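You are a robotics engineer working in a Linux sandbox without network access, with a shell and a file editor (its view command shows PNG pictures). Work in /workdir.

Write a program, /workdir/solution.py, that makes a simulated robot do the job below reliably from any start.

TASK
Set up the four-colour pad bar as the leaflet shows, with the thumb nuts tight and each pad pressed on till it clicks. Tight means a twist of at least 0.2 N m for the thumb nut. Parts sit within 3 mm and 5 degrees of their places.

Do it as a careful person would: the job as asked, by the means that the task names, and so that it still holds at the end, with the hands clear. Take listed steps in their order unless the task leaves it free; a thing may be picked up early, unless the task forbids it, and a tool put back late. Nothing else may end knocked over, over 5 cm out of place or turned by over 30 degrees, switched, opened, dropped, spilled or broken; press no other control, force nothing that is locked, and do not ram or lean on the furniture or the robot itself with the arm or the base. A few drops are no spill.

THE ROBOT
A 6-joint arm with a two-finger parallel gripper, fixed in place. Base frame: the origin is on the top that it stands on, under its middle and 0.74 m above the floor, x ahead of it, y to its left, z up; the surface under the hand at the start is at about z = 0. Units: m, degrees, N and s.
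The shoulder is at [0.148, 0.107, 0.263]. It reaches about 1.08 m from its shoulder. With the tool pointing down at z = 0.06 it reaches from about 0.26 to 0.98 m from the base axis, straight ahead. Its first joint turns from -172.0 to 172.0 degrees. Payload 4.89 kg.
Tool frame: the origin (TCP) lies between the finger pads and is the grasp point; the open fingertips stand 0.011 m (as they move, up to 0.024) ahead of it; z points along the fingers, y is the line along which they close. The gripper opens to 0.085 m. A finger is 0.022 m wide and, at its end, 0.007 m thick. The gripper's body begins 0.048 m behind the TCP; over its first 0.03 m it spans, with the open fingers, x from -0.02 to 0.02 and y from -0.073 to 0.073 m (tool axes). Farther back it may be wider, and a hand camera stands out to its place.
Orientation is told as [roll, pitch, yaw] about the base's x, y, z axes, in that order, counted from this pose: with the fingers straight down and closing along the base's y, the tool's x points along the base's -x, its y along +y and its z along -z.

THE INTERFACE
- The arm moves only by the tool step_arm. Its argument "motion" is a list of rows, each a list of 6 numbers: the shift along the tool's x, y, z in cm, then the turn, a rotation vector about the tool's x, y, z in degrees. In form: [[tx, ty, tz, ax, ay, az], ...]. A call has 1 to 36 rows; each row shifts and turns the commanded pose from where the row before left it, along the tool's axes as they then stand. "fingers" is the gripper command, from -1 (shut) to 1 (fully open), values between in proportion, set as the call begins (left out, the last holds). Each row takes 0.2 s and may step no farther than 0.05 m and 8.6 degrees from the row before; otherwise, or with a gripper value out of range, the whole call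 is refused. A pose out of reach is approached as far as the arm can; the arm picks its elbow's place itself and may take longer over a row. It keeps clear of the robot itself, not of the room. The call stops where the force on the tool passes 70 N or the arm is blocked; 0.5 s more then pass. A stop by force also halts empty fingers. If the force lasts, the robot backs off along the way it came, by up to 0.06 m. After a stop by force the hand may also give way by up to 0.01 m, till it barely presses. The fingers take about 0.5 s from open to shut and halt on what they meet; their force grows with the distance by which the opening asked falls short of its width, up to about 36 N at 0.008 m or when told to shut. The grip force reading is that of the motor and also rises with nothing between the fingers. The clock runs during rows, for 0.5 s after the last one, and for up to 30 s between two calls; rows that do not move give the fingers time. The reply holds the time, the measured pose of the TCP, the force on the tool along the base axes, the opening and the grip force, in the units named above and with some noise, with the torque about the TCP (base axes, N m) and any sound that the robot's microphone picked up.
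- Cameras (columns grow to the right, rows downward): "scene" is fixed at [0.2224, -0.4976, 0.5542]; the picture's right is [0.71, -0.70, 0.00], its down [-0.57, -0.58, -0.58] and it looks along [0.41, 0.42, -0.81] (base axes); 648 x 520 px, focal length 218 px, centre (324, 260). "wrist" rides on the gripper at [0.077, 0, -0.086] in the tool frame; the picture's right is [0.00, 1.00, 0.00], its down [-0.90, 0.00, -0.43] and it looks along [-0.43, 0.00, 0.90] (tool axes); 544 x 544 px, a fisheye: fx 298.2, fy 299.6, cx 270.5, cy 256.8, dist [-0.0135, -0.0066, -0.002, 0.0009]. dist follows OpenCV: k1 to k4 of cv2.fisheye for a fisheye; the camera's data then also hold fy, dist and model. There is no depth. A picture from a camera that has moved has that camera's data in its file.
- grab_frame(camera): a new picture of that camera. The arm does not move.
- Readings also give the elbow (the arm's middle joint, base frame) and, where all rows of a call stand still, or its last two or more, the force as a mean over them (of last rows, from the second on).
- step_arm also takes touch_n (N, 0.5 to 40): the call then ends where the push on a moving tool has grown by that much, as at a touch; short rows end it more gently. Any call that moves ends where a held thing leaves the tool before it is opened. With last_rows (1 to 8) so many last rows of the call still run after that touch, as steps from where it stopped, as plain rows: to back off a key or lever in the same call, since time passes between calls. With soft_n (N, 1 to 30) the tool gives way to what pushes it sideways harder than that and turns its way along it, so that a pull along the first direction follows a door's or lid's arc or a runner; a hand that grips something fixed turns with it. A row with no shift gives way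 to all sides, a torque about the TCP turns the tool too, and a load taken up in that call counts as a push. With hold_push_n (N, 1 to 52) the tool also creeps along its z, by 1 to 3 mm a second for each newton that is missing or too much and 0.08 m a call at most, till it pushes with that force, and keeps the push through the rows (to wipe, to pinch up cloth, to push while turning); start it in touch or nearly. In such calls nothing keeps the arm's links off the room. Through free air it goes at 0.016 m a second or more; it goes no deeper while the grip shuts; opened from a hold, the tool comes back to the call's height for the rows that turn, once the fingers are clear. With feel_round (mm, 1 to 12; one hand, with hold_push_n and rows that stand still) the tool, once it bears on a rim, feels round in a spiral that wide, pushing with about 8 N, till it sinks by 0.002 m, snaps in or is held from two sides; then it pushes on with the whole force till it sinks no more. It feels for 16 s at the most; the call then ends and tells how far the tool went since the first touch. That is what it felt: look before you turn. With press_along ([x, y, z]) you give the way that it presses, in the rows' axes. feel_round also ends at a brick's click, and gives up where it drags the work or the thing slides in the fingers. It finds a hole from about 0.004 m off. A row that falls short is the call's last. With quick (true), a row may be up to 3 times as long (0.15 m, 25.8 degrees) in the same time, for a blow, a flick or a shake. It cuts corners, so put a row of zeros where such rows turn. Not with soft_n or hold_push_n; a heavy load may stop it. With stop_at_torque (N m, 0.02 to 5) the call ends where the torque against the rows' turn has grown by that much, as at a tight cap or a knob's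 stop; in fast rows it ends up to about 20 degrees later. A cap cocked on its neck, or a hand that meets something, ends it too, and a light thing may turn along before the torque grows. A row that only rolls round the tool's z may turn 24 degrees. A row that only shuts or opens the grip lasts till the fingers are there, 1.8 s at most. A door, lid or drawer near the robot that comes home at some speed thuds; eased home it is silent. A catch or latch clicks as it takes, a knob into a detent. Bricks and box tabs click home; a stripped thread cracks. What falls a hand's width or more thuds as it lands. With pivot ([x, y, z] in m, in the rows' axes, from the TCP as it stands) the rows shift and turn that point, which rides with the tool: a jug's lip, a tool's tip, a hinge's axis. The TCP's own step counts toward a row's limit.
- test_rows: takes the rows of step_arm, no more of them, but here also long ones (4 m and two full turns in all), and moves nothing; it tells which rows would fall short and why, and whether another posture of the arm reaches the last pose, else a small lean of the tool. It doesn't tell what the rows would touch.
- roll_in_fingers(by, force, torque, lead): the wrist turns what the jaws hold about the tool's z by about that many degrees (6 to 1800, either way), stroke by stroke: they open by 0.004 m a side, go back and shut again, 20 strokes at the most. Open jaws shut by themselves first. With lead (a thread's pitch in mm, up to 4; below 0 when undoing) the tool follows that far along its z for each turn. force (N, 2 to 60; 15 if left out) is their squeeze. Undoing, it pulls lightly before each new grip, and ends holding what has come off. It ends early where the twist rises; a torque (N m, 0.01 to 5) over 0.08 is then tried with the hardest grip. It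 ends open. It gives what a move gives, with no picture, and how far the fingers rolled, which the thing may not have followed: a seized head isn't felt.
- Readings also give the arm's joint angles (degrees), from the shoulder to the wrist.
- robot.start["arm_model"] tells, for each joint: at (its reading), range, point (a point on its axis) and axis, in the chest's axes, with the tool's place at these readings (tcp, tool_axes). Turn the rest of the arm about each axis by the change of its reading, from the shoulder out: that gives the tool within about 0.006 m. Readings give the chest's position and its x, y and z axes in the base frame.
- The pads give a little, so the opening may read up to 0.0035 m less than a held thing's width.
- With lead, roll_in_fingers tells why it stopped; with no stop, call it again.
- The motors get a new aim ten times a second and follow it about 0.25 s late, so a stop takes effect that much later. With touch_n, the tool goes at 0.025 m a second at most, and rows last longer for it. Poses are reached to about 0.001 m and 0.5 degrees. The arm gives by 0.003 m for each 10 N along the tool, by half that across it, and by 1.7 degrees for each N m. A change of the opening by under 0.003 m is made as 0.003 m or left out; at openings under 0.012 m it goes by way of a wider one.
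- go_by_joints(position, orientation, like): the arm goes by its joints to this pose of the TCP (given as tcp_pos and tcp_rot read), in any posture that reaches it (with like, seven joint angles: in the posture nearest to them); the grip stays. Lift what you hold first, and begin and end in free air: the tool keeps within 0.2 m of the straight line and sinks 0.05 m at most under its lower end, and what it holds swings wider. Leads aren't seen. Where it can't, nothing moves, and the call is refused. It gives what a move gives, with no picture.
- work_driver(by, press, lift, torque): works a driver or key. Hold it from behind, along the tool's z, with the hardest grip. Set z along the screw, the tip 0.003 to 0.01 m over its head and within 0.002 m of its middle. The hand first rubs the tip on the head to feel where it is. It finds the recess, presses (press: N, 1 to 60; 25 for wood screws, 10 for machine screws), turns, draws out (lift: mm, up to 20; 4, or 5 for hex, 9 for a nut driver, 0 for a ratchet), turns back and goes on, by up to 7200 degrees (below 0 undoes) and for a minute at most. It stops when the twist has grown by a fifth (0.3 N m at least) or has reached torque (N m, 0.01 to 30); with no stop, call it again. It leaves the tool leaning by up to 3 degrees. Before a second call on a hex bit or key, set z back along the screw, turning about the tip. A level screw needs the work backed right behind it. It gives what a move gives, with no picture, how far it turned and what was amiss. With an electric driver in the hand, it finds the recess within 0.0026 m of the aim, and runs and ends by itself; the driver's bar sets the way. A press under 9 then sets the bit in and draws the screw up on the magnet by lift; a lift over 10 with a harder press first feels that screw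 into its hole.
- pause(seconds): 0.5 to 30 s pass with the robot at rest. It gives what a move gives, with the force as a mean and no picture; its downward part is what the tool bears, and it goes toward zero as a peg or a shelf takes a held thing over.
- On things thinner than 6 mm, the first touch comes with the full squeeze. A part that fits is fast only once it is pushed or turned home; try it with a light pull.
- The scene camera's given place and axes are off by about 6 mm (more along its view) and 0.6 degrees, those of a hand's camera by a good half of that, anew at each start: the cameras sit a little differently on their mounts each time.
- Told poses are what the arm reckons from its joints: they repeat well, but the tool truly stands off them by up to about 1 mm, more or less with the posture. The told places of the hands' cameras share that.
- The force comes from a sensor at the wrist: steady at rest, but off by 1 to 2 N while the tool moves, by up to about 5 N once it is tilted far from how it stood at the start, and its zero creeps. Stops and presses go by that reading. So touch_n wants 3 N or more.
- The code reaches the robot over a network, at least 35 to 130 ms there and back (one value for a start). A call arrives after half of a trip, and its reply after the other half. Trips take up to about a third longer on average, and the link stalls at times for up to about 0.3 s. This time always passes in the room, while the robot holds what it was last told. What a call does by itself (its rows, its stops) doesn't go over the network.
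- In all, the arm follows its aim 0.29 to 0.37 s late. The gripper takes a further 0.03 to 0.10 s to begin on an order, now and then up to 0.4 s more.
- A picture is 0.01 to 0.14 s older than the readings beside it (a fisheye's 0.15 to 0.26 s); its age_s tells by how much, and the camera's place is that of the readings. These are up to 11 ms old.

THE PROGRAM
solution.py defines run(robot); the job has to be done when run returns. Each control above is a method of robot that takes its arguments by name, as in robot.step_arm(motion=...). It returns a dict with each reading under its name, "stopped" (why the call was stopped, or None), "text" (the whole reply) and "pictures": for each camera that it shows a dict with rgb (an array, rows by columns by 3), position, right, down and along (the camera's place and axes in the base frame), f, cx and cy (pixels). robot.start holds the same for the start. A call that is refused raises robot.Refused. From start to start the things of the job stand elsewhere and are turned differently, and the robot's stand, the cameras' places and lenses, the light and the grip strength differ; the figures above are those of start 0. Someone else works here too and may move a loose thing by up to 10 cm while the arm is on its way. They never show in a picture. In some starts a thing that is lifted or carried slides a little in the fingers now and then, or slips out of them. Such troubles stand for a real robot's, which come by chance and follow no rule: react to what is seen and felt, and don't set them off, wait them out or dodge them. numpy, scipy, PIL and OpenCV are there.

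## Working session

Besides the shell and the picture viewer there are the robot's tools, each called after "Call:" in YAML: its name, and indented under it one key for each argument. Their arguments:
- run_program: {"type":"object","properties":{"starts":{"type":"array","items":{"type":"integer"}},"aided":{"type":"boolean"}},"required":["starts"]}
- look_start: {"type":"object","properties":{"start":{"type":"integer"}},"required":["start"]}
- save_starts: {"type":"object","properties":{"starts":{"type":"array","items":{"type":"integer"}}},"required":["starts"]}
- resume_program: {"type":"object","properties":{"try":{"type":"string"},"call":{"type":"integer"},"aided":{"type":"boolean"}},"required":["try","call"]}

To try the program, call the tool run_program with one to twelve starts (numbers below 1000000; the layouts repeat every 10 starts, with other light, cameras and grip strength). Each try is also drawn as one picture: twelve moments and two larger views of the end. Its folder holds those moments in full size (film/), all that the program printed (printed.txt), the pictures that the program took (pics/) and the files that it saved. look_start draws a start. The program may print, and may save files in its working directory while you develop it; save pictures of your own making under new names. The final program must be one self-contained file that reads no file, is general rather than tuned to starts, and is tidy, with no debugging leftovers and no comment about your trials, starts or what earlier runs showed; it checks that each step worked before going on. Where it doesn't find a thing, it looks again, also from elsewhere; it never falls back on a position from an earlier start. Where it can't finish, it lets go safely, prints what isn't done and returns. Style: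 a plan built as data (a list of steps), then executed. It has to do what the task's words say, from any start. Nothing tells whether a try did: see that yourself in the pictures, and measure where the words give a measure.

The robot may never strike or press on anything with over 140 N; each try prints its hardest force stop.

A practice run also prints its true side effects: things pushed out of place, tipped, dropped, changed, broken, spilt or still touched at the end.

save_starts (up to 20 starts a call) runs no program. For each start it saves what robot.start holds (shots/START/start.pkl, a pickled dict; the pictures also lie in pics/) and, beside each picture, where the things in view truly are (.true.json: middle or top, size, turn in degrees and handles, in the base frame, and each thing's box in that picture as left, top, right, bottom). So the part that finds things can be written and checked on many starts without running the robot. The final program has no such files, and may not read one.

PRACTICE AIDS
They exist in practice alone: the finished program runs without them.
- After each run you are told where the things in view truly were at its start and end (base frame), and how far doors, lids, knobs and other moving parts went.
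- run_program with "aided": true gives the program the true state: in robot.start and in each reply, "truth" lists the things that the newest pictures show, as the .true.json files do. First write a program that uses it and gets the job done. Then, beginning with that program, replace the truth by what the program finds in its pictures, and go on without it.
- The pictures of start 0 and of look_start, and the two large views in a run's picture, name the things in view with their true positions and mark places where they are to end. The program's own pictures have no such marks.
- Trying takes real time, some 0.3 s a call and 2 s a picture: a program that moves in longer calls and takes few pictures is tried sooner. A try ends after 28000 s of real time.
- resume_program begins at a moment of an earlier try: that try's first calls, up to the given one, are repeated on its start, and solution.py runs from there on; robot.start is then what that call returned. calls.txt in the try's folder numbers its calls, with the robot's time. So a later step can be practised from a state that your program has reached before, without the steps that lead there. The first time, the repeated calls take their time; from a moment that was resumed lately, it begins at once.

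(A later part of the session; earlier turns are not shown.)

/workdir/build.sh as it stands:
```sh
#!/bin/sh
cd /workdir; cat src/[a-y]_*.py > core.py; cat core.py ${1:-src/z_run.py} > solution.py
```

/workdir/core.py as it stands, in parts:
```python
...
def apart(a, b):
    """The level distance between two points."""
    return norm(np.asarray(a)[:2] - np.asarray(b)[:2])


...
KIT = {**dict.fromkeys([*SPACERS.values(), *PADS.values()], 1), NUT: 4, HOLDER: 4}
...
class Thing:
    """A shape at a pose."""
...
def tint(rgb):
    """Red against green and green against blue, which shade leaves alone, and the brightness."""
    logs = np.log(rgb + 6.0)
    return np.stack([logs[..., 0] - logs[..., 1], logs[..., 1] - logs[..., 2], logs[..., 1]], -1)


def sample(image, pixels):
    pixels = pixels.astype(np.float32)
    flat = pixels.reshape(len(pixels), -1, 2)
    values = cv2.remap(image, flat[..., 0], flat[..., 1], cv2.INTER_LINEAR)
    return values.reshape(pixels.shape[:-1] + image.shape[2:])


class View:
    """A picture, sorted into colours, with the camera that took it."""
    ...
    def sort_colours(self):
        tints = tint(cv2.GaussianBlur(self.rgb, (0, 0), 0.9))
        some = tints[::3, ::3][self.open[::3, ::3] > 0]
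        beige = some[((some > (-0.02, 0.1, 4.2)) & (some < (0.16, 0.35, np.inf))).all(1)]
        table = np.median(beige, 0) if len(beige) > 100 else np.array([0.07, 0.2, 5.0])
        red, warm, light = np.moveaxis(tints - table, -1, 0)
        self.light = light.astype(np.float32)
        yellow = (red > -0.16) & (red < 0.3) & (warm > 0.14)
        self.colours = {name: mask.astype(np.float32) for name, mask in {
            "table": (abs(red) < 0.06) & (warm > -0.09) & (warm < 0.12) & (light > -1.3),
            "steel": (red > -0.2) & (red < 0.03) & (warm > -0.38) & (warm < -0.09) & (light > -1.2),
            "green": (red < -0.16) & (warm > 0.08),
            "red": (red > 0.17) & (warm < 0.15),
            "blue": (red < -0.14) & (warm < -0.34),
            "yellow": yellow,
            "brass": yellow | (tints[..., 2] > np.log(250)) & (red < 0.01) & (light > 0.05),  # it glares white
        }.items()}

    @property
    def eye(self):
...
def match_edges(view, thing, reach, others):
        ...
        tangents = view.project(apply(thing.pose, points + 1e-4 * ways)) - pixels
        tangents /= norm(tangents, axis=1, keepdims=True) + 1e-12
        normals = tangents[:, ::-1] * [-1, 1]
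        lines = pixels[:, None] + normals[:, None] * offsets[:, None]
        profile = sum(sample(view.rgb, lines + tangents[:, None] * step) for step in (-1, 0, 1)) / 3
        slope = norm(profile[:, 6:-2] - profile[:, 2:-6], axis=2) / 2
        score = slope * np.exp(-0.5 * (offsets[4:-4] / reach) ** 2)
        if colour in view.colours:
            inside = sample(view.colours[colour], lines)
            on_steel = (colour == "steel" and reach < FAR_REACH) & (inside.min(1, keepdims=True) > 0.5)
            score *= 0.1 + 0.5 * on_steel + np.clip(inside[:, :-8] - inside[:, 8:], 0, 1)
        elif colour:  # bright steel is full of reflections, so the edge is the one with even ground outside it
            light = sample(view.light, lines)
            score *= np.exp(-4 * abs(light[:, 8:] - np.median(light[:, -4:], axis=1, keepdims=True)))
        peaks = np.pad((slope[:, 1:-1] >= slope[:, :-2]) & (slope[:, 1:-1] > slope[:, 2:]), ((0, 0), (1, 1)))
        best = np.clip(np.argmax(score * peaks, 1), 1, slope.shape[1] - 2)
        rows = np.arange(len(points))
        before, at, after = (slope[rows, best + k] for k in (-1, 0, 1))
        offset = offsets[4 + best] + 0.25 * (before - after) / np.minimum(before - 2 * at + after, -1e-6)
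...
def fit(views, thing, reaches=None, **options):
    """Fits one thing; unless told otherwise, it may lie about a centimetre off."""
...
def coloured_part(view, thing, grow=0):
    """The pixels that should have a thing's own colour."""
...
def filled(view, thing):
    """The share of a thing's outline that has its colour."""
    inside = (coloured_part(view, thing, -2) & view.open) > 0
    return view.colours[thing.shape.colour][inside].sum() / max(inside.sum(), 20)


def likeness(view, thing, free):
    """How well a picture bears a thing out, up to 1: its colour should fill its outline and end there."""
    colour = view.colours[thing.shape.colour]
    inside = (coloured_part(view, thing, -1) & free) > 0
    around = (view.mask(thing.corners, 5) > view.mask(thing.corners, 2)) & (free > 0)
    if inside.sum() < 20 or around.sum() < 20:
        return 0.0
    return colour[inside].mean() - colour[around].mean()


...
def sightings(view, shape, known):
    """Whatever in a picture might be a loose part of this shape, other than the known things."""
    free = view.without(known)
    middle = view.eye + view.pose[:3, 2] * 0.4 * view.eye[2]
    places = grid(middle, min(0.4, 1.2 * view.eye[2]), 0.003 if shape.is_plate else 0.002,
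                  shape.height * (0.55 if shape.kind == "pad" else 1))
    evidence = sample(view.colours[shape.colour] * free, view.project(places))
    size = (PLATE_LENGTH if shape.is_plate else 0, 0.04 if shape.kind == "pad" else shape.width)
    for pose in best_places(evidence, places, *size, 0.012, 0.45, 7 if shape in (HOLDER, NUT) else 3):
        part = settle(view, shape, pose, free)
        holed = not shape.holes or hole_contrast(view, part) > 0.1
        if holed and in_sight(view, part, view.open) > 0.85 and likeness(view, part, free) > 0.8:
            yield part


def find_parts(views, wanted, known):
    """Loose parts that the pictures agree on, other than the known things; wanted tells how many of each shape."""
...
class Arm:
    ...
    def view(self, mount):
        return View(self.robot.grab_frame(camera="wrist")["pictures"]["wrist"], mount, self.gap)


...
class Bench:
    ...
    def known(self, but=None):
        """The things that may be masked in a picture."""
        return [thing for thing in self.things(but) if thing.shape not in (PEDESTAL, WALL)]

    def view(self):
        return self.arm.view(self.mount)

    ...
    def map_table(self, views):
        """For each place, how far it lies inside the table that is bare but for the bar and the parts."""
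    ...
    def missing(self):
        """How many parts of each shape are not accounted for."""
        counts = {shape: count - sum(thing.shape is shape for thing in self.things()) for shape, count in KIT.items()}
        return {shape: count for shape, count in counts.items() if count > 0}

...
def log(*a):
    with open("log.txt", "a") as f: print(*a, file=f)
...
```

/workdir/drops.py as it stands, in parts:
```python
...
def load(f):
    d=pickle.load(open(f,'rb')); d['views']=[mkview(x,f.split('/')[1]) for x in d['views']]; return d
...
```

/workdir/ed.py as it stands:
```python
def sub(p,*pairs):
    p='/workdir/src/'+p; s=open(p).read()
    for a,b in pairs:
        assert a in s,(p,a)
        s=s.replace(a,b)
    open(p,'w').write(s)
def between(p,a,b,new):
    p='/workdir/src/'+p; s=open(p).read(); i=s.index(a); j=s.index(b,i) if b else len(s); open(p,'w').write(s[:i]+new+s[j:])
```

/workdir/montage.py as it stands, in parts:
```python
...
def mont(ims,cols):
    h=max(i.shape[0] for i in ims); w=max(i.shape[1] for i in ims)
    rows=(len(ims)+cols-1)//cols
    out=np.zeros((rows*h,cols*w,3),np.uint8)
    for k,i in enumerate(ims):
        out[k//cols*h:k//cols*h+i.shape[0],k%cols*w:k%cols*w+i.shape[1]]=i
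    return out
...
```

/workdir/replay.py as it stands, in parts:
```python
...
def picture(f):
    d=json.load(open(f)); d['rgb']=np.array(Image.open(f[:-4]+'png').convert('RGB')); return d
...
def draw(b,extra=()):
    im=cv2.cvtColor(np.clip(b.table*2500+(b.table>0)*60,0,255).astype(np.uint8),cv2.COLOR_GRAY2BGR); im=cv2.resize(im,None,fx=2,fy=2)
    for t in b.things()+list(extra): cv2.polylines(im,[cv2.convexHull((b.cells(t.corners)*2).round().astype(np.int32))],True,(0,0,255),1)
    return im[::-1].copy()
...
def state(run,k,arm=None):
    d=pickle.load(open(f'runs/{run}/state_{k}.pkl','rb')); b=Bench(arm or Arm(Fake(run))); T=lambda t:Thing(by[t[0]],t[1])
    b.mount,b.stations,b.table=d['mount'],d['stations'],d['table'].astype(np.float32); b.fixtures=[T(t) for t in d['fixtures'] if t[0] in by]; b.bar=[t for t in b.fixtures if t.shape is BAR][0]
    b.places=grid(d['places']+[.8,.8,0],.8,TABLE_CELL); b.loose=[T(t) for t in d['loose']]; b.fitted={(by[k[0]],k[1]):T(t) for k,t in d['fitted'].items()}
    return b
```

```bash
cd /workdir; export OMP_NUM_THREADS=1 OPENBLAS_NUM_THREADS=1; cp -r src src_before_wash; python - <<'EOF'
from ed import *
sub('c_view.py',
('''        table = np.median(beige, 0) if len(beige) > 100 else np.array([0.07, 0.2, 5.0])
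        red, warm, light = np.moveaxis(tints - table, -1, 0)
        self.light = light.astype(np.float32)
''','''        beige = beige if len(beige) > 100 else np.array([[0.07, 0.2, 5.0]])
        red, warm, light = np.moveaxis(tints - np.median(beige, 0), -1, 0)
        self.light = light.astype(np.float32)
        table_glares = np.percentile(beige[:, 0] + beige[:, 2], 95) > np.log(250)
        washed_out = table_glares & (tints[..., 0] + tints[..., 2] > np.log(255)) & (red < 0)
'''),
('''"table": (abs(red) < 0.06) & (warm''','''"table": ((abs(red) < 0.06) | washed_out) & (warm'''),
('''        }.items()}
''','''        }.items()}
        self.sure = {name: mask * (1 - self.colours["table"]) for name, mask in self.colours.items()}
'''))
sub('d_fit.py',
('''            inside = sample(view.colours[colour], lines)
''','''            inside, outside = sample(view.colours[colour], lines), sample(view.sure[colour], lines)
'''),
('np.clip(inside[:, :-8] - inside[:, 8:], 0, 1)','np.clip(inside[:, :-8] - outside[:, 8:], 0, 1)'))
sub('e_find.py',
('''    colour = view.colours[thing.shape.colour]
    inside = (coloured_part(view, thing, -1)''','''    colour = thing.shape.colour
    inside = (coloured_part(view, thing, -1)'''),
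('return colour[inside].mean() - colour[around].mean()','return view.colours[colour][inside].mean() - view.sure[colour][around].mean()'),
('evidence = sample(view.colours[shape.colour] * free,','evidence = sample(view.sure[shape.colour] * free,'))
EOF
./build.sh; cat > w19.py <<'EOF'
import sys,importlib,glob,pickle
sys.modules['core']=importlib.import_module(sys.argv[1])
from replay import *
import core
from montage import mont
core.note=lambda *a:None
gain=float(sys.argv[2]); ims=[]
runs=sys.argv[3:] or [r[5:] for r in sorted(glob.glob('runs/02[67]_*')+glob.glob('runs/03[1]_*'))]
for run in runs:
    b=state(run,0); fs=[f for f in sorted(glob.glob(f'runs/{run}/pics/*_wrist.json')) if 'true' not in f][2:8]
    ps=[picture(f) for f in fs]
    for p in ps:
        im=p['rgb'].astype(float); p['rgb']=np.clip(im*gain,0,255).astype(np.uint8)
    views=[View(p,b.mount) for p in ps]
    old=b.loose; b.loose=[]; b.loose=find_parts(views,KIT,b.known()); b.map_table(views)
    off=max([min([apart(p.middle,o.middle) for o in old if o.shape is p.shape] or [0]) for p in b.loose])
    print(run,len(old),len(b.loose),{s.name:n for s,n in b.missing().items()},round(off*1000,1),flush=True)
    ims.append(cv2.resize(draw(b),None,fx=.5,fy=.5,interpolation=cv2.INTER_AREA))
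cv2.imwrite(f'v/maps_{sys.argv[1]}_{gain}.png',mont(ims,min(6,len(ims))))
EOF
(python w19.py core 1 > a1.txt 2>&1 &  (for g in 1.1 1.2; do for c in core_old core; do echo $c $g; python w19.py $c $g 031_start53 027_start27 027_start26 026_start13; done; done) > a2.txt 2>&1; wait); cat a1.txt a2.txt
```

```text
026_start13 15 15 {'nut': 1} 0.3
026_start21 16 16 {} 0.3
026_start24 16 16 {} 0.6
026_start3 16 16 {} 0.5
026_start8 16 16 {} 10.7
026_start9 16 16 {} 0.3
027_start22 16 16 {} 0.4
027_start25 16 16 {} 0.4
027_start26 16 16 {} 10.7
027_start27 16 16 {} 0.3
027_start31 16 16 {} 0.2
027_start34 16 16 {} 0.3
027_start39 16 16 {} 0.7
031_start50 16 16 {} 0.4
031_start51 16 16 {} 0.5
031_start52 16 16 {} 0.4
031_start53 16 16 {} 0.3
031_start54 16 16 {} 0.3
031_start55 16 16 {} 0.6
031_start56 16 16 {} 0.7
031_start57 16 16 {} 0.4
031_start58 16 16 {} 0.6
031_start59 16 16 {} 0.2
core_old 1.1
031_start53 16 10 {'red spacer': 1, 'blue spacer': 1, 'yellow spacer': 1, 'nut': 3} 0.4
027_start27 16 15 {'nut': 1} 0.3
027_start26 16 16 {} 10.7
026_start13 15 16 {} 223.0
core 1.1
031_start53 16 13 {'red spacer': 1, 'blue spacer': 1, 'yellow spacer': 1} 0.3
027_start27 16 16 {} 0.3
027_start26 16 16 {} 10.7
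026_start13 15 16 {} 223.1
core_old 1.2
031_start53 16 10 {'red spacer': 1, 'blue spacer': 1, 'yellow spacer': 1, 'nut': 3} 11.8
027_start27 16 13 {'yellow spacer': 1, 'nut': 2} 0.4
027_start26 16 13 {'green spacer': 1, 'nut': 2} 10.8
026_start13 15 15 {'nut': 1} 0.4
core 1.2
031_start53 16 12 {'red spacer': 1, 'blue spacer': 1, 'yellow spacer': 1, 'nut': 1} 11.8
027_start27 16 15 {'yellow spacer': 1} 0.4
027_start26 16 15 {'green spacer': 1} 10.8
026_start13 15 16 {} 223.1
```

View /workdir/v/maps_core_1.0.png

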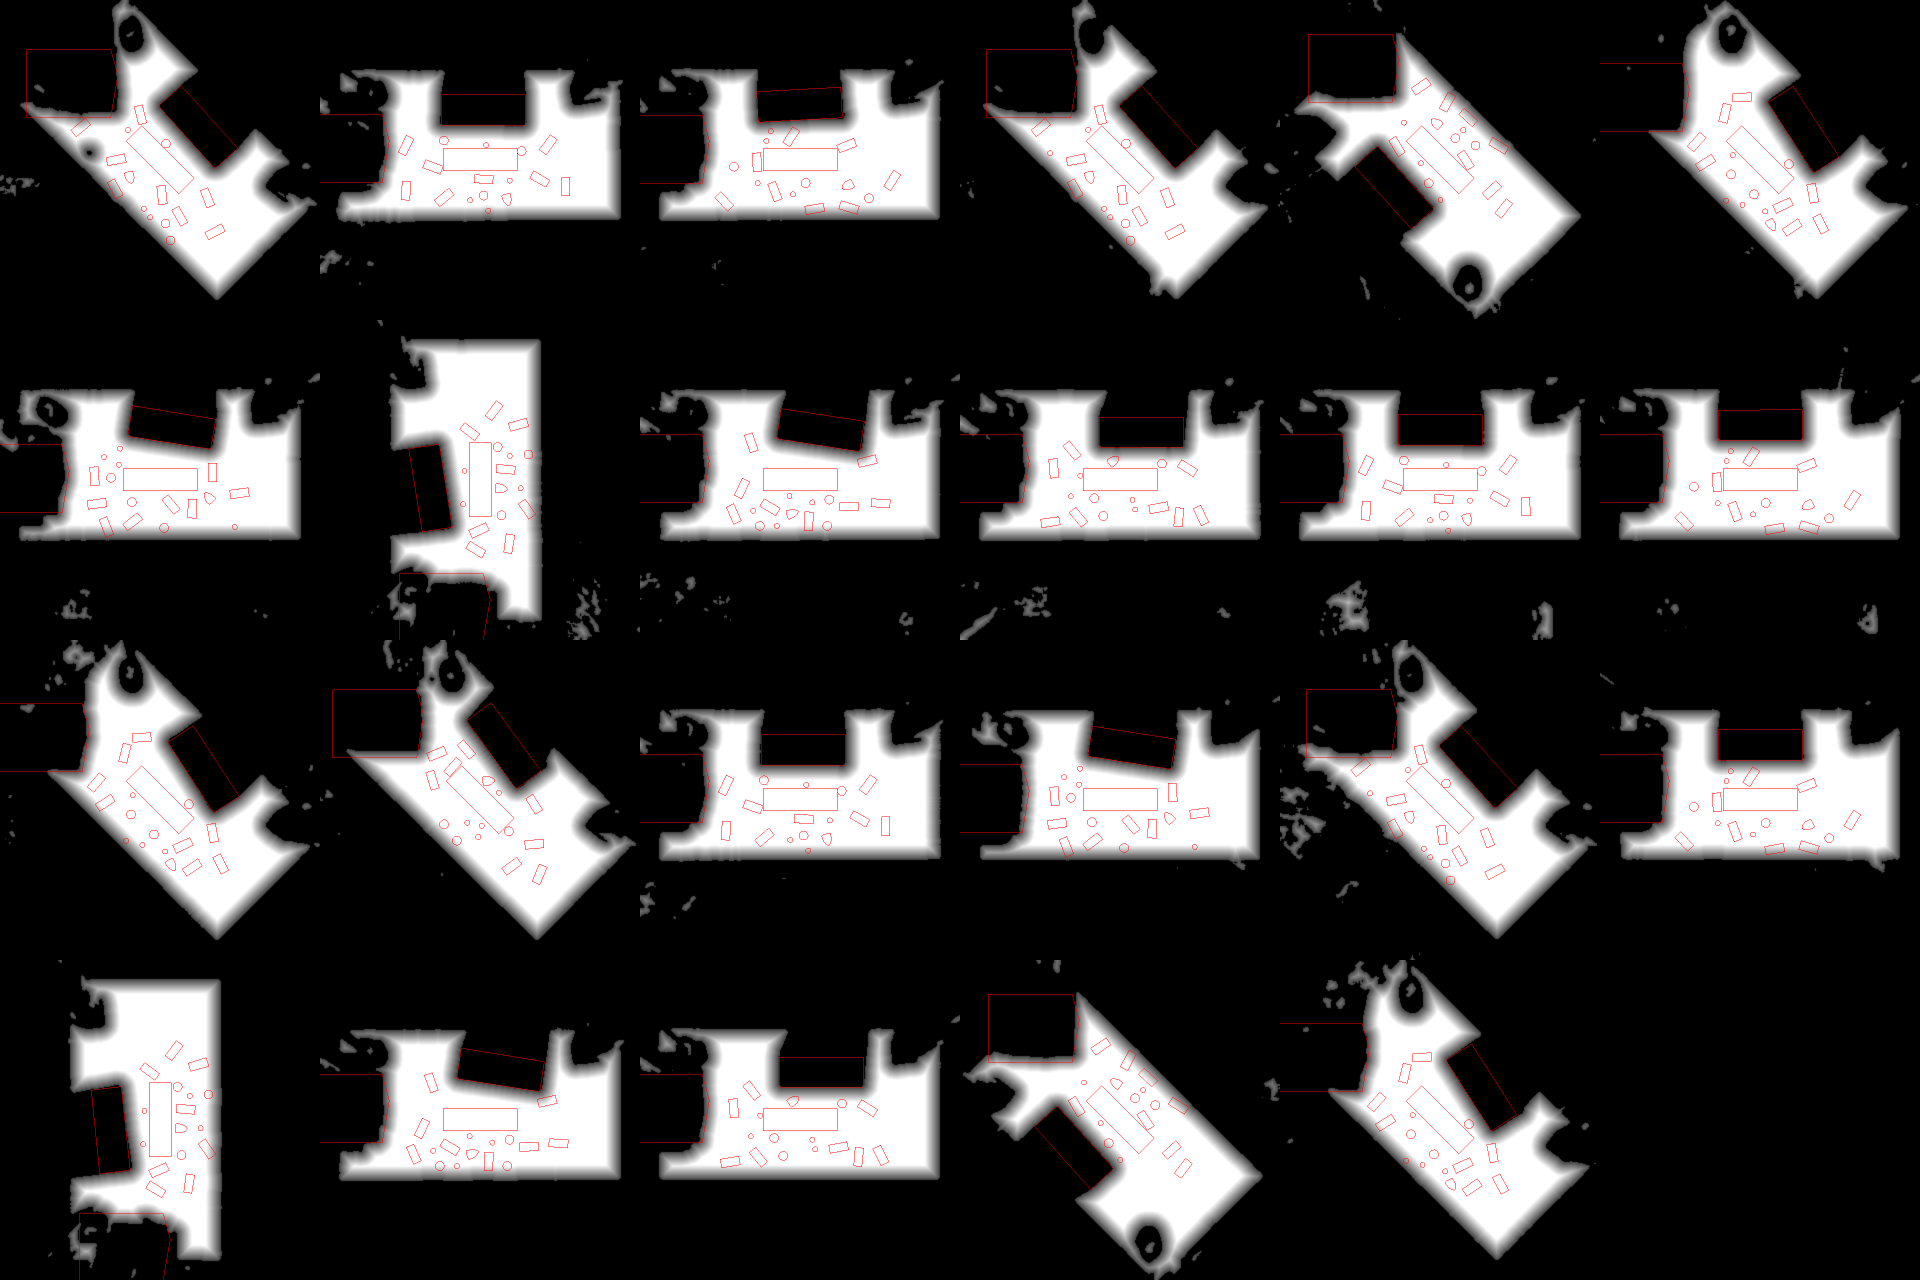

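```bash
cd /workdir; export OMP_NUM_THREADS=1 OPENBLAS_NUM_THREADS=1; cp core.py core_mid.py; python - <<'EOF'
from ed import *
sub('c_view.py',
('''    logs = np.log(rgb + 6.0)
''','''    logs = np.log(rgb + 6.0) + 0.08 * np.clip((rgb - 250) / 5, 0, 1)  # what reads as the limit is brighter still
'''),
('(tints[..., 0] + tints[..., 2] > np.log(255)) & (red < 0)','(tints[..., 0] + tints[..., 2] > np.log(255)) & (red < 0.1)'),
('(tints[..., 2] > np.log(250)) & (red < 0.01) & (light > 0.05),','(tints[..., 2] > np.log(250)) & (red < 0.09) & (light > 0.05),'))
EOF
./build.sh; cat > w20.py <<'EOF'
import sys,glob,pickle,numpy as np,importlib
mods=[importlib.import_module(m) for m in ('core_old','core')]
import json
rows=[]
for run in sys.argv[1:]:
    meta=json.load(open(f'runs/{run}/pics/000_wrist.json'))
    for f in sorted(glob.glob(f'runs/{run}/k*.pkl')):
        kind=f.split('_')[-1][:-4]
        if kind not in ('look','set','grip'): continue
        d,things=pickle.load(open(f,'rb'))
        if d['rgb'].max()<250 or (d['rgb'].max(2)>248).mean()<.002: continue
        out=[]
        for c in mods:
            v=c.View({**meta,'rgb':d['rgb']},c.CAMERA_MOUNT); v.pose,v.tool,v.open=d['pose'],d['tool'],d['open']; v.sort_colours()
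            by={s.name:s for s in c.KIT}; t=c.Thing(by[things[0][0]],things[0][1])
            out.append((c.likeness(v,t,v.open),c.filled(v,t),c.fit([v],t,(2,))[1]))
        rows.append((f,things[0][0],*np.round(out,2)))
d=np.array([r[3]-r[2] for r in rows]); print(len(rows),'mean',d.mean(0),'min',d.min(0),'max',d.max(0))
for r in rows:
    if abs(r[3]-r[2]).max()>.06: print(*r)
EOF
(python w20.py 031_start53 027_start27 027_start26 026_start13 027_start25 031_start52 031_start56 031_start57 026_start21 031_start51 031_start55 > a1.txt 2>&1 &  (for g in 1 1.1 1.2; do for c in core; do echo $c $g; python w19.py $c $g 031_start53 027_start27 027_start26 026_start13; done; done) > a2.txt 2>&1; wait); cat a1.txt a2.txt
```

```text
307 mean [0. 0. 0.] min [-0.01  0.    0.  ] max [0.01 0.01 0.01]
core 1
031_start53 16 16 {} 0.3
027_start27 16 16 {} 0.3
027_start26 16 16 {} 10.7
026_start13 15 16 {} 223.0
core 1.1
031_start53 16 16 {} 0.3
027_start27 16 16 {} 0.3
027_start26 16 16 {} 10.7
026_start13 15 16 {} 223.1
core 1.2
031_start53 16 12 {'red spacer': 1, 'blue spacer': 1, 'yellow spacer': 1, 'nut': 1} 0.3
027_start27 16 16 {} 0.4
027_start26 16 15 {'green spacer': 1} 10.8
026_start13 15 16 {} 223.1
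```

```bash
cd /workdir; awk '/== green pad/,/== red pad/' runs/031_start57/log.txt | cut -c1-200 | head -150
```

```text
  . == green pad green 1189.2
  . RELOCATE green pad [0.57 0.   0.02] lean 97.0 to 14.0 tilt 138.0 4.317
  . gripped [-0.21  1.07  1.  ] 0.548 0.982 0.039
    t1214 [0.5932, -0.2442, 0.0288] F [1.6 0.  0.8] T [-0.2, 0.25, 0.16] gap 0.0433 36.7 {'touch_n': 4} TOUCH
  . gripped [-0.29  0.23 -0.09] 0.955 0.994 0.044
  . in hand [-0.73 -0.02 -0.61] [-2.4   0.63  0.  ] 0.925 0.925 0.044
  . SLID
    t1240 [0.4764, -0.0674, 0.0739] F [1.1 0.4 1.2] T [-0.05, 0.12, 0.02] gap 0.0441 36.6 {'touch_n': 4} TOUCH
  . left 8.885 of 8.0 off [0.34 0.38] 0 [1.1 0.4 1.2]
  . in hand [ 0.   -0.    0.14] [-0.29  0.07  0.  ] 0.897 0.925 0.044
    t1243 [0.4761, -0.0681, 0.0738] F [0.7 0.7 1.7] T [-0.11, 0.12, 0.01] gap 0.0441 36.8 {'touch_n': 4} TOUCH
  . left 8.785 of 8.0 off [ 0.04 -0.32] 0 [0.7 0.7 1.7]
  . in hand [0.   0.   0.05] [-0.6   0.16  0.  ] 0.935 0.925 0.044
    t1245 [0.4766, -0.0673, 0.0739] F [0.2 0.3 1.8] T [-0.02, 0.04, 0.01] gap 0.0441 36.7 {'touch_n': 4} TOUCH
  . left 8.885 of 8.0 off [0.54 0.48] 0 [0.2 0.3 1.8]
  . in hand [-0.    0.02  0.09] [-0.78  0.2   0.  ] 0.925 0.925 0.044
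    t1248 [0.4759, -0.0682, 0.0737] F [0.5 0.4 1.1] T [-0.04, 0.09, 0.01] gap 0.0441 36.7 {'touch_n': 4} TOUCH
  . left 8.685 of 8.0 off [-0.16 -0.42] 0 [0.5 0.4 1.1]
  . in hand [-0.    0.   -0.05] [-1.32  0.34  0.  ] 0.944 0.925 0.044
  . SLID
    t1250 [0.4767, -0.0678, 0.074] F [0.7 0.2 1.2] T [-0.03, 0.05, 0.02] gap 0.0441 36.9 {'touch_n': 4} TOUCH
  . left 9.039 of 8.0 off [0.49 0.52] 0 [0.7 0.2 1.2]
  . in hand [-0.   -0.01 -0.11] [-0.54  0.14  0.  ] 0.918 0.925 0.044
    t1253 [0.475, -0.0685, 0.0738] F [0.6 0.  0.8] T [-0.02, 0.06, 0.02] gap 0.0441 37.2 {'touch_n': 4} TOUCH
  . left 8.841 of 8.0 off [-1.13  0.02] 0 [0.6 0.  0.8]
  . in hand [ 0.    0.   -0.05] [-0.59  0.15  0.  ] 0.946 0.925 0.044
    t1256 [0.4767, -0.0696, 0.0736] F [1.1 0.1 1. ] T [-0.04, 0.11, 0.02] gap 0.0441 37.3 {'touch_n': 4} TOUCH
  . left 8.639 of 8.0 off [ 0.49 -1.28] 0 [1.1 0.1 1. ]
  . in hand [ 0.    0.03 -0.32] [-1.67  0.43  0.  ] 0.893 0.925 0.044
  . SLID
    t1258 [0.4762, -0.0676, 0.0736] F [0.6 0.1 1.4] T [-0.04, 0.09, 0.02] gap 0.0441 36.4 {'touch_n': 4} TOUCH
  . left 8.986 of 8.0 off [0.18 1.4 ] 0 [0.6 0.1 1.4]
  . in hand [-0.   -0.02  0.09] [-0.63  0.16  0.  ] 0.902 0.925 0.044
    t1261 [0.4757, -0.0701, 0.0735] F [0.4 0.  1.4] T [-0.04, 0.07, 0.02] gap 0.0441 36.8 {'touch_n': 4} TOUCH
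  . left 8.886 of 8.0 off [-0.32 -1.1 ] 0 [0.4 0.  1.4]
  . in hand [-0.   -0.04 -0.08] [-1.43  0.37  0.  ] 0.902 0.925 0.044
  . SLID
    t1264 [0.4772, -0.0695, 0.0736] F [0.7 0.1 1.4] T [-0.04, 0.08, 0.03] gap 0.0441 37.3 {'touch_n': 4} TOUCH
  . left 9.107 of 8.0 off [1.14 0.11] 0 [0.7 0.1 1.4]
  . in hand [ 0.    0.04 -0.09] [-0.62  0.16  0.  ] 0.848 0.925 0.044
    t1266 [0.4745, -0.0691, 0.0733] F [0.9 0.2 1.2] T [-0.03, 0.11, 0.03] gap 0.0441 36.9 {'touch_n': 4} TOUCH
  . left 8.807 of 8.0 off [-1.56  0.51] 0 [0.9 0.2 1.2]
  . in hand [ 0.    0.04 -0.12] [-1.36  0.35  0.  ] 0.911 0.925 0.044
  . SLID
    t1269 [0.4772, -0.0724, 0.0715] F [ 1.2 -2.  -1.8] T [-0.09, 0.07, 0.0] gap 0.0441 36.8 {'touch_n': 4} TOUCH
  . left 7.181 of 8.0 off [ 1.04 -2.27] 0 [ 1.2 -2.  -1.8]
  . in hand [ 0.   -0.01 -0.12] [-0.28  0.07  0.  ] 0.832 0.925 0.044
    t1272 [0.4764, -0.0681, 0.0734] F [0.8 0.  1. ] T [-0.04, 0.08, 0.02] gap 0.0441 36.4 {'touch_n': 4} TOUCH
  . left 9.087 of 8.0 off [0.34 2.18] 0 [0.8 0.  1. ]
  . in hand [0.   0.01 0.12] [-0.46  0.12  0.  ] 0.821 0.925 0.044
    t1274 [0.4747, -0.0707, 0.0734] F [ 0.8 -0.4  1.2] T [0.01, 0.07, 0.03] gap 0.0441 36.7 {'touch_n': 4} TOUCH
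  . left 9.087 of 8.0 off [-1.36 -0.42] 0 [ 0.8 -0.4  1.2]
  . in hand [0.   0.01 0.02] [-0.81  0.21  0.  ] 0.902 0.925 0.044
    t1277 [0.4772, -0.0705, 0.0732] F [ 0.4 -0.1  1.1] T [-0.05, 0.04, 0.02] gap 0.0441 36.4 {'touch_n': 4} TOUCH
  . left 8.887 of 8.0 off [ 1.1  -0.22] 0 [ 0.4 -0.1  1.1]
  . in hand [ 0.    0.   -0.08] [-1.58  0.41  0.  ] 0.823 0.925 0.044
  . SLID
    t1279 [0.4755, -0.0702, 0.073] F [ 0.4 -0.1  2.4] T [-0.04, 0.12, 0.04] gap 0.0441 36.9 {'touch_n': 4} TOUCH
  . left 8.834 of 8.0 off [-0.56  0.53] 0 [ 0.4 -0.1  2.4]
  . in hand [-0.   0.  -0.1] [-1.    0.26  0.  ] 0.825 0.925 0.044
  . SLID
    t1282 [0.4757, -0.0732, 0.0728] F [ 2.3 -1.1  0. ] T [0.03, 0.06, 0.02] gap 0.0441 36.5 {'touch_n': 4} TOUCH
  . left 8.794 of 8.0 off [-0.32 -2.09] 0 [ 2.3 -1.1  0. ]
  . in hand [-0.    0.   -0.33] [-0.56  0.14  0.  ] 0.885 0.925 0.044
    t1285 [0.4774, -0.0691, 0.0731] F [ 0.8 -0.4  1.4] T [0.0, 0.05, 0.03] gap 0.0441 37.3 {'touch_n': 4} TOUCH
  . left 9.106 of 8.0 off [1.27 2.28] 0 [ 0.8 -0.4  1.4]
  . in hand [ 0.   -0.03  0.13] [-0.2   0.05  0.  ] 0.929 0.925 0.044
    t1288 [0.4738, -0.071, 0.0728] F [ 0.7 -0.1  1.4] T [-0.05, 0.1, 0.04] gap 0.0441 36.6 {'touch_n': 4} TOUCH
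  . left 8.792 of 8.0 off [-2.26  0.11] 0 [ 0.7 -0.1  1.4]
  . in hand [ 0.   -0.05 -0.69] [-1.9  0.5  0. ] 0.848 0.925 0.044
  . SLID
    t1290 [0.4776, -0.0738, 0.0715] F [ 0.4 -1.1  0.6] T [-0.1, 0.11, 0.04] gap 0.0441 36.6 {'touch_n': 4} TOUCH
  . left 8.302 of 8.0 off [ 1.53 -1.96] 0 [ 0.4 -1.1  0.6]
  . in hand [ 0.    0.02 -0.11] [-0.19  0.05  0.  ] 0.894 0.925 0.044
    t1293 [0.4762, -0.0693, 0.0731] F [ 1.  -0.6  2. ] T [0.0, 0.05, 0.04] gap 0.0441 36.8 {'touch_n': 4} TOUCH
  . left 9.907 of 8.0 off [-0.01  2.61] 0 [ 1.  -0.6  2. ]
  . in hand [-0.   -0.01  0.26] [ 0.29 -0.08 -0.  ] 0.857 0.925 0.044
    t1296 [0.4748, -0.0735, 0.073] F [0.6 0.  1.9] T [-0.07, 0.05, 0.03] gap 0.0441 36.9 {'touch_n': 4} TOUCH
  . left 9.806 of 8.0 off [-1.41 -1.59] 0 [0.6 0.  1.9]
  . in hand [-0.   -0.02 -0.13] [-0.4   0.11  0.  ] 0.922 0.925 0.044
    t1298 [0.4764, -0.0721, 0.073] F [1.  0.  1.4] T [-0.06, 0.09, 0.04] gap 0.0441 37.2 {'touch_n': 4} TOUCH
  . left 9.802 of 8.0 off [ 0.37 -0.26] 0 [1.  0.  1.4]
  . in hand [-0.    0.   -0.06] [-0.55  0.14  0.  ] 0.895 0.925 0.044
    t1301 [0.4762, -0.0719, 0.0729] F [ 0.8 -0.3  2.1] T [-0.03, 0.09, 0.04] gap 0.0441 37.0 {'touch_n': 4} TOUCH
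  . left 9.702 of 8.0 off [ 0.17 -0.06] 0 [ 0.8 -0.3  2.1]
  . in hand [-0.    0.02  0.1 ] [-0.62  0.16  0.  ] 0.798 0.925 0.044
    t1303 [0.4757, -0.0718, 0.0727] F [ 1.  -0.3  1.7] T [-0.04, 0.06, 0.05] gap 0.0441 36.7 {'touch_n': 4} TOUCH
  . left 9.507 of 8.0 off [-0.47  0.11] 0 [ 1.  -0.3  1.7]
  . in hand [-0.86  0.06  0.74] [-1.3   0.34  0.  ] 0.939 0.925 0.044
  . SLID
    t1306 [0.4758, -0.0716, 0.0727] F [ 1.3 -0.1  1.7] T [-0.08, 0.11, 0.05] gap 0.0441 37.0 {'touch_n': 4} TOUCH
  . left 8.681 of 8.0 off [-0.14  0.21] 0 [ 1.3 -0.1  1.7]
  . in hand [ 0.   -0.03 -0.01] [-0.61  0.16  0.  ] 0.875 0.925 0.044
  . SETBACK the green pad does not go on
    t1316 [0.4018, -0.2584, 0.0241] F [ 1.  -0.1  1.9] T [-0.08, 0.1, 0.04] gap 0.0441 36.9 {'touch_n': 4} TOUCH
  . gripped [-0.31  0.28 -0.38] 0.925 0.99 0.043
  . in hand [ 0.   -0.03 -1.24] [-2.59  0.01  0.  ] 0.919 0.888 0.043
  . SLID
    t1345 [0.4759, -0.0684, 0.0737] F [0.7 0.4 1.7] T [-0.04, 0.1, 0.04] gap 0.0428 36.4 {'touch_n': 4} TOUCH
  . left 9.637 of 8.0 off [-0.14  0.04] 0 [0.7 0.4 1.7]
  . in hand [-0.   -0.05  0.16] [-0.03  0.    0.  ] 0.876 0.888 0.043
    t1348 [0.4763, -0.0688, 0.0736] F [0.2 0.  1.6] T [-0.01, 0.02, 0.01] gap 0.0428 35.9 {'touch_n': 4} TOUCH
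  . left 9.537 of 8.0 off [ 0.26 -0.36] 0 [0.2 0.  1.6]
  . in hand [ 0.   -0.06  0.76] [ 1.23 -0.   -0.  ] 0.788 0.888 0.043
  . SLID
    t1350 [0.4754, -0.0682, 0.0733] F [0.5 0.1 1.5] T [-0.03, 0.03, 0.01] gap 0.0428 36.1 {'touch_n': 4} TOUCH
  . left 8.464 of 8.0 off [-0.7  -0.18] 0 [0.5 0.1 1.5]
  . in hand [-0.   -0.03 -0.75] [-1.88  0.01  0.  ] 0.798 0.888 0.043
  . SLID
    t1353 [0.4758, -0.0686, 0.0736] F [0.4 0.4 1.3] T [-0.1, 0.1, 0.02] gap 0.0428 36.5 {'touch_n': 4} TOUCH
  . left 9.534 of 8.0 off [-0.44  0.19] 0 [0.4 0.4 1.3]
  . in hand [-0.   -0.03  0.46] [ 0.98 -0.   -0.  ] 0.808 0.888 0.043
    t1356 [0.4766, -0.0679, 0.0736] F [1.1 0.1 1.3] T [-0.01, 0.12, 0.04] gap 0.0428 36.3 {'touch_n': 4} TOUCH
  . left 9.534 of 8.0 off [0.4  0.86] 0 [1.1 0.1 1.3]
  . in hand [ 0.   -0.02  0.88] [ 1.89 -0.01 -0.  ] 0.769 0.888 0.043
  . SLID
    t1358 [0.4746, -0.068, 0.0734] F [0.8 0.1 1.3] T [0.0, 0.12, 0.02] gap 0.0428 36.5 {'touch_n': 4} TOUCH
  . left 8.435 of 8.0 off [-1.59 -0.06] 0 [0.8 0.1 1.3]
  . in hand [ 0.   -0.01 -1.26] [-2.69  0.01  0.  ] 0.925 0.888 0.043
  . SLID
    t1361 [0.4772, -0.0704, 0.0724] F [ 0.2 -1.6  0. ] T [-0.03, 0.09, 0.01] gap 0.0428 36.4 {'touch_n': 4} TOUCH
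  . left 8.733 of 8.0 off [ 1.05 -1.51] 0 [ 0.2 -1.6  0. ]
  . in hand [-0.    0.02  0.7 ] [ 1.43 -0.01 -0.  ] 0.798 0.888 0.043
  . SLID
    t1364 [0.476, -0.0669, 0.0734] F [0.9 0.5 1.5] T [-0.03, 0.09, 0.02] gap 0.0428 36.3 {'touch_n': 4} TOUCH
  . left 9.009 of 8.0 off [-0.13  1.55] 0 [0.9 0.5 1.5]
  . in hand [-0.73  0.02  0.4 ] [-0.4  0.   0. ] 0.922 0.888 0.043
    t1367 [0.476, -0.0695, 0.0735] F [0.4 0.5 2. ] T [-0.05, 0.14, 0.0] gap 0.0428 37.3 {'touch_n': 4} TOUCH
  . left 9.108 of 8.0 off [-0.13 -1.05] 0 [0.4 0.5 2. ]
  . in hand [ 0.   -0.05 -0.99] [-2.26  0.01  0.  ] 0.944 0.888 0.043
  . SLID
    t1370 [0.4772, -0.0693, 0.0736] F [0.6 0.  1.5] T [-0.03, 0.04, 0.02] gap 0.0428 35.9 {'touch_n': 4} TOUCH
  . left 10.248 of 8.0 off [ 1.04 -0.  ] 0 [0.6 0.  1.5]
  . in hand [-0.   0.   0.2] [ 0.4 -0.  -0. ] 0.775 0.888 0.043
    t1373 [0.4747, -0.0677, 0.0739] F [0.9 0.4 1.7] T [-0.05, 0.07, 0.02] gap 0.0428 36.8 {'touch_n': 4} TOUCH
  . left 10.548 of 8.0 off [-1.44  1.6 ] 0 [0.9 0.4 1.7]
  . in hand [-0.   -0.02  1.09] [ 2.13 -0.01 -0.  ] 0.779 0.888 0.043
  . SLID
    t1376 [0.477, -0.0704, 0.0669] F [0.7 0.3 2.8] T [-0.07, 0.09, 0.01] gap 0.0428 36.8 {'touch_n': 4} TOUCH
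  . left 2.416 of 8.0 off [ 0.72 -1.98] 0 [0.7 0.3 2.8]
  . in hand [ 0.   -0.02  0.29] [ 0.69 -0.   -0.  ] 0.76 0.888 0.043
  . inspect [0.23 0.04 3.33] 0.631 1.0
    t1385 [0.4766, -0.0684, 0.122] F [ 0.6 -0.1  2.5] T [-0.01, 0.02, 0.0] gap 0.0 26.9 {'touch_n': 28} heard: snap TOUCH
  . pushed 28 -0.2 heard: snap
  . inspect [0.11 0.09 3.13] 0.562 1.0
  . SETBACK the green pad is not down on its seat
  . inspect [0.25 0.07 2.64] 0.584 1.0
  . inspect [0.15 0.11 2.83] 0.576 1.0
  . SETBACK the green pad is not down on its seat
  . inspect [0.11 0.11 2.89] 0.583 1.0
```

```bash
cd /workdir; awk '/== green pad/,/== blue pad/' runs/031_start57/log.txt | cut -c1-200 | tail -n +150; ls runs/031_start57/k*_{set,hand,grip,look}.jpg | sort | tail -75 | xargs -n1 basename | tr '\n' ' '; echo; for r in runs/02[67]* runs/031*; do echo -n "${r:5} "; awk '/== green pad/,0' $r/log.txt | grep "inspect" | awk '{gsub(/[\[\]]/," "); printf "%s/%s ", $5,$6}'; echo; done
```

```text
  . inspect [0.11 0.11 2.89] 0.583 1.0
  . inspect [0.27 0.03 3.3 ] 0.579 1.0
  . SETBACK the green pad is not down on its seat
  . inspect [0.22 0.08 2.82] 0.583 1.0
  . inspect [0.12 0.09 2.96] 0.526 1.0
  . SETBACK the green pad is not down on its seat
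  . inspect [0.16 0.09 3.53] 0.571 1.0
  . inspect [0.25 0.12 2.4 ] 0.576 1.0
  . == red pad red 1431.3
  . gripped [0.34 0.2  0.23] 0.939 0.979 0.044
  . in hand [-0.    0.02 -0.14] [-0.36 -0.34  0.  ] 0.959 0.939 0.044
    t1452 [0.5589, -0.0707, 0.0838] F [ 1.  -0.8 -0.9] T [-0.04, 0.09, -0.01] gap 0.0437 37.2 {'touch_n': 4} TOUCH
  . left 5.87 of 8.0 off [ 0.46 -0.26] 0 [ 1.  -0.8 -0.9]
  . in hand [ 0.   -0.01 -0.09] [-0.32 -0.3   0.  ] 0.908 0.939 0.044
    t1454 [0.5585, -0.0709, 0.0838] F [ 1.1 -0.9 -0.7] T [-0.05, 0.05, 0.0] gap 0.0437 36.7 {'touch_n': 4} TOUCH
  . left 5.869 of 8.0 off [-0.07 -0.67] 0 [ 1.1 -0.9 -0.7]
  . in hand [-0.   -0.   -0.15] [-0.42 -0.39  0.  ] 0.867 0.939 0.044
    t1457 [0.5581, -0.0695, 0.0861] F [1.1 0.1 1.6] T [-0.01, 0.14, 0.02] gap 0.0437 36.7 {'touch_n': 4} TOUCH
  . left 8.169 of 8.0 off [-0.64  0.85] 0 [1.1 0.1 1.6]
  . in hand [ 0.    0.01 -0.06] [-0.28 -0.26  0.  ] 0.929 0.939 0.044
    t1460 [0.5585, -0.0707, 0.0793] F [0.9 0.2 1.8] T [-0.03, 0.13, 0.02] gap 0.0437 36.9 {'touch_n': 4} TOUCH
  . left 1.37 of 8.0 off [ 0.02 -0.31] 0 [0.9 0.2 1.8]
  . in hand [-0.    0.01 -0.11] [-0.31 -0.29  0.  ] 0.918 0.939 0.044
  . inspect [ 0.16 -0.21  1.03] 0.901 1.0
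    t1470 [0.5594, -0.0702, 0.1219] F [0.7 0.  2.6] T [-0.02, 0.09, 0.02] gap 0.0 26.9 {'touch_n': 28} heard: snap TOUCH
  . pushed 28 -0.3 heard: snap
  . inspect [ 0.12 -0.07 -0.27] 0.952 1.0
  . == blue pad blue 1472.2
k232_hand.jpg k234_hand.jpg k236_hand.jpg k238_hand.jpg k240_hand.jpg k242_hand.jpg k244_hand.jpg k246_hand.jpg k248_hand.jpg k250_hand.jpg k252_hand.jpg k254_hand.jpg k256_hand.jpg k258_hand.jpg k260_hand.jpg k262_hand.jpg k264_hand.jpg k266_hand.jpg k268_hand.jpg k270_hand.jpg k272_hand.jpg k274_hand.jpg k276_hand.jpg k283_look.jpg k286_grip.jpg k288_hand.jpg k290_hand.jpg k292_hand.jpg k294_hand.jpg k296_hand.jpg k298_hand.jpg k300_hand.jpg k302_hand.jpg k304_hand.jpg k306_hand.jpg k308_hand.jpg k310_hand.jpg k312_hand.jpg k314_set.jpg k319_set.jpg k321_set.jpg k325_set.jpg k327_set.jpg k331_set.jpg k333_set.jpg k337_set.jpg k339_set.jpg k343_set.jpg k344_look.jpg k347_grip.jpg k349_hand.jpg k351_hand.jpg k353_hand.jpg k355_hand.jpg k357_hand.jpg k359_set.jpg k364_set.jpg k365_look.jpg k368_grip.jpg k370_hand.jpg k372_hand.jpg k374_set.jpg k379_set.jpg k380_look.jpg k383_grip.jpg k385_hand.jpg k387_hand.jpg k389_hand.jpg k391_hand.jpg k393_hand.jpg k395_hand.jpg k397_hand.jpg k399_hand.jpg k401_set.jpg k406_set.jpg 
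026_start13 -0.43/0.928 -0.47/0.938 1.51/0.94 0.65/0.91 1.12/0.933 0.13/0.948 1.76/0.903 0.39/0.925 
026_start21 0.97/0.915 0.07/0.943 1.65/0.942 0.02/0.949 1.71/0.95 0.41/0.92 1.28/0.882 0.31/0.905 
026_start24 0.66/0.937 -0.4/0.957 0.63/0.949 -0.11/0.941 1.65/0.905 0.14/0.869 1.44/0.896 0.24/0.919 
026_start3 -0.25/0.931 -0.6/0.931 0.7/0.914 0.09/0.928 1.01/0.921 0.47/0.914 1.14/0.848 0.29/0.826 
026_start8 0.78/0.901 -1.17/0.896 1.23/0.949 0.79/0.928 -0.08/0.942 -1.08/0.92 1.21/0.877 0.38/0.869 
026_start9 1.14/0.949 0.48/0.971 0.99/0.977 0.25/0.947 1.54/0.91 1.12/0.917 1.68/0.894 0.43/0.902 
027_start22 0.84/0.92 -0.13/0.934 0.95/0.947 0.15/0.947 2.23/0.925 0.72/0.926 1.47/0.91 0.57/0.91 
027_start25 1.39/0.93 -0.03/0.943 1.57/0.956 -0.05/0.949 1.91/0.956 0.4/0.942 2.23/0.919 0.49/0.911 
027_start26 0.37/0.958 -0.35/0.947 0.73/0.838 0.25/0.941 1.04/0.927 0.35/0.92 1.59/0.926 0.21/0.956 
027_start27 0.82/0.93 -0.32/0.94 0.89/0.934 -0.06/0.941 1.09/0.927 0.39/0.919 1.13/0.933 0.34/0.919 
027_start31 1.32/0.946 -0.06/0.932 1.33/0.95 -0./0.914 1.74/0.936 0.35/0.921 1.87/0.921 0.72/0.893 
027_start34 1.19/0.966 -0.17/0.937 0.99/0.935 -0.09/0.934 1.08/0.921 -0.02/0.921 1.62/0.906 0.32/0.934 
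027_start39 1.46/0.897 -0.32/0.908 1.59/0.971 0.22/0.934 1.37/0.928 0.31/0.913 1.82/0.92 -0.37/0.917 
031_start50 -0.4/0.893 -0.4/0.911 1.62/0.939 -0.05/0.924 1.11/0.925 0.03/0.909 1.48/0.939 0.66/0.924 
031_start51 1.54/0.93 -0.26/0.931 1.22/0.963 -0.19/0.955 1.82/0.926 0.42/0.904 0.9/0.932 -0.11/0.91 
031_start52 0.97/0.936 0.46/0.9 1.05/0.955 0.03/0.91 1.2/0.963 -0.1/0.94 1.25/0.865 0.17/0.894 
031_start53 
031_start54 0.29/0.957 0.13/0.906 1.33/0.97 -0.33/0.934 1.47/0.926 0.67/0.948 1.22/0.917 0.25/0.917 
031_start55 0.68/0.929 -0.02/0.957 1.55/0.949 -0.09/0.949 1.16/0.921 0.7/0.912 1.46/0.897 0.45/0.92 
031_start56 1.8/0.902 -0.19/0.922 1.21/0.963 -0.18/0.945 1.39/0.92 0.11/0.934 1.11/0.926 0.26/0.918 
031_start57 3.33/0.631 3.13/0.562 2.64/0.584 2.83/0.576 2.89/0.583 3.3/0.579 2.82/0.583 2.96/0.526 3.53/0.571 2.4/0.576 1.03/0.901 -0.27/0.952 0.41/0.932 -0.62/0.954 0.45/0.908 -0.2/0.908 
031_start58 0.15/0.883 -0.54/0.847 0.51/0.88 0.11/0.835 0.52/0.925 0.44/0.888 1.16/0.872 0.84/0.91 
031_start59 0.31/0.91 0.08/0.957 0.66/0.94 0.1/0.94 1.89/0.94 0.46/0.925 0.82/0.947 0.32/0.925 
```

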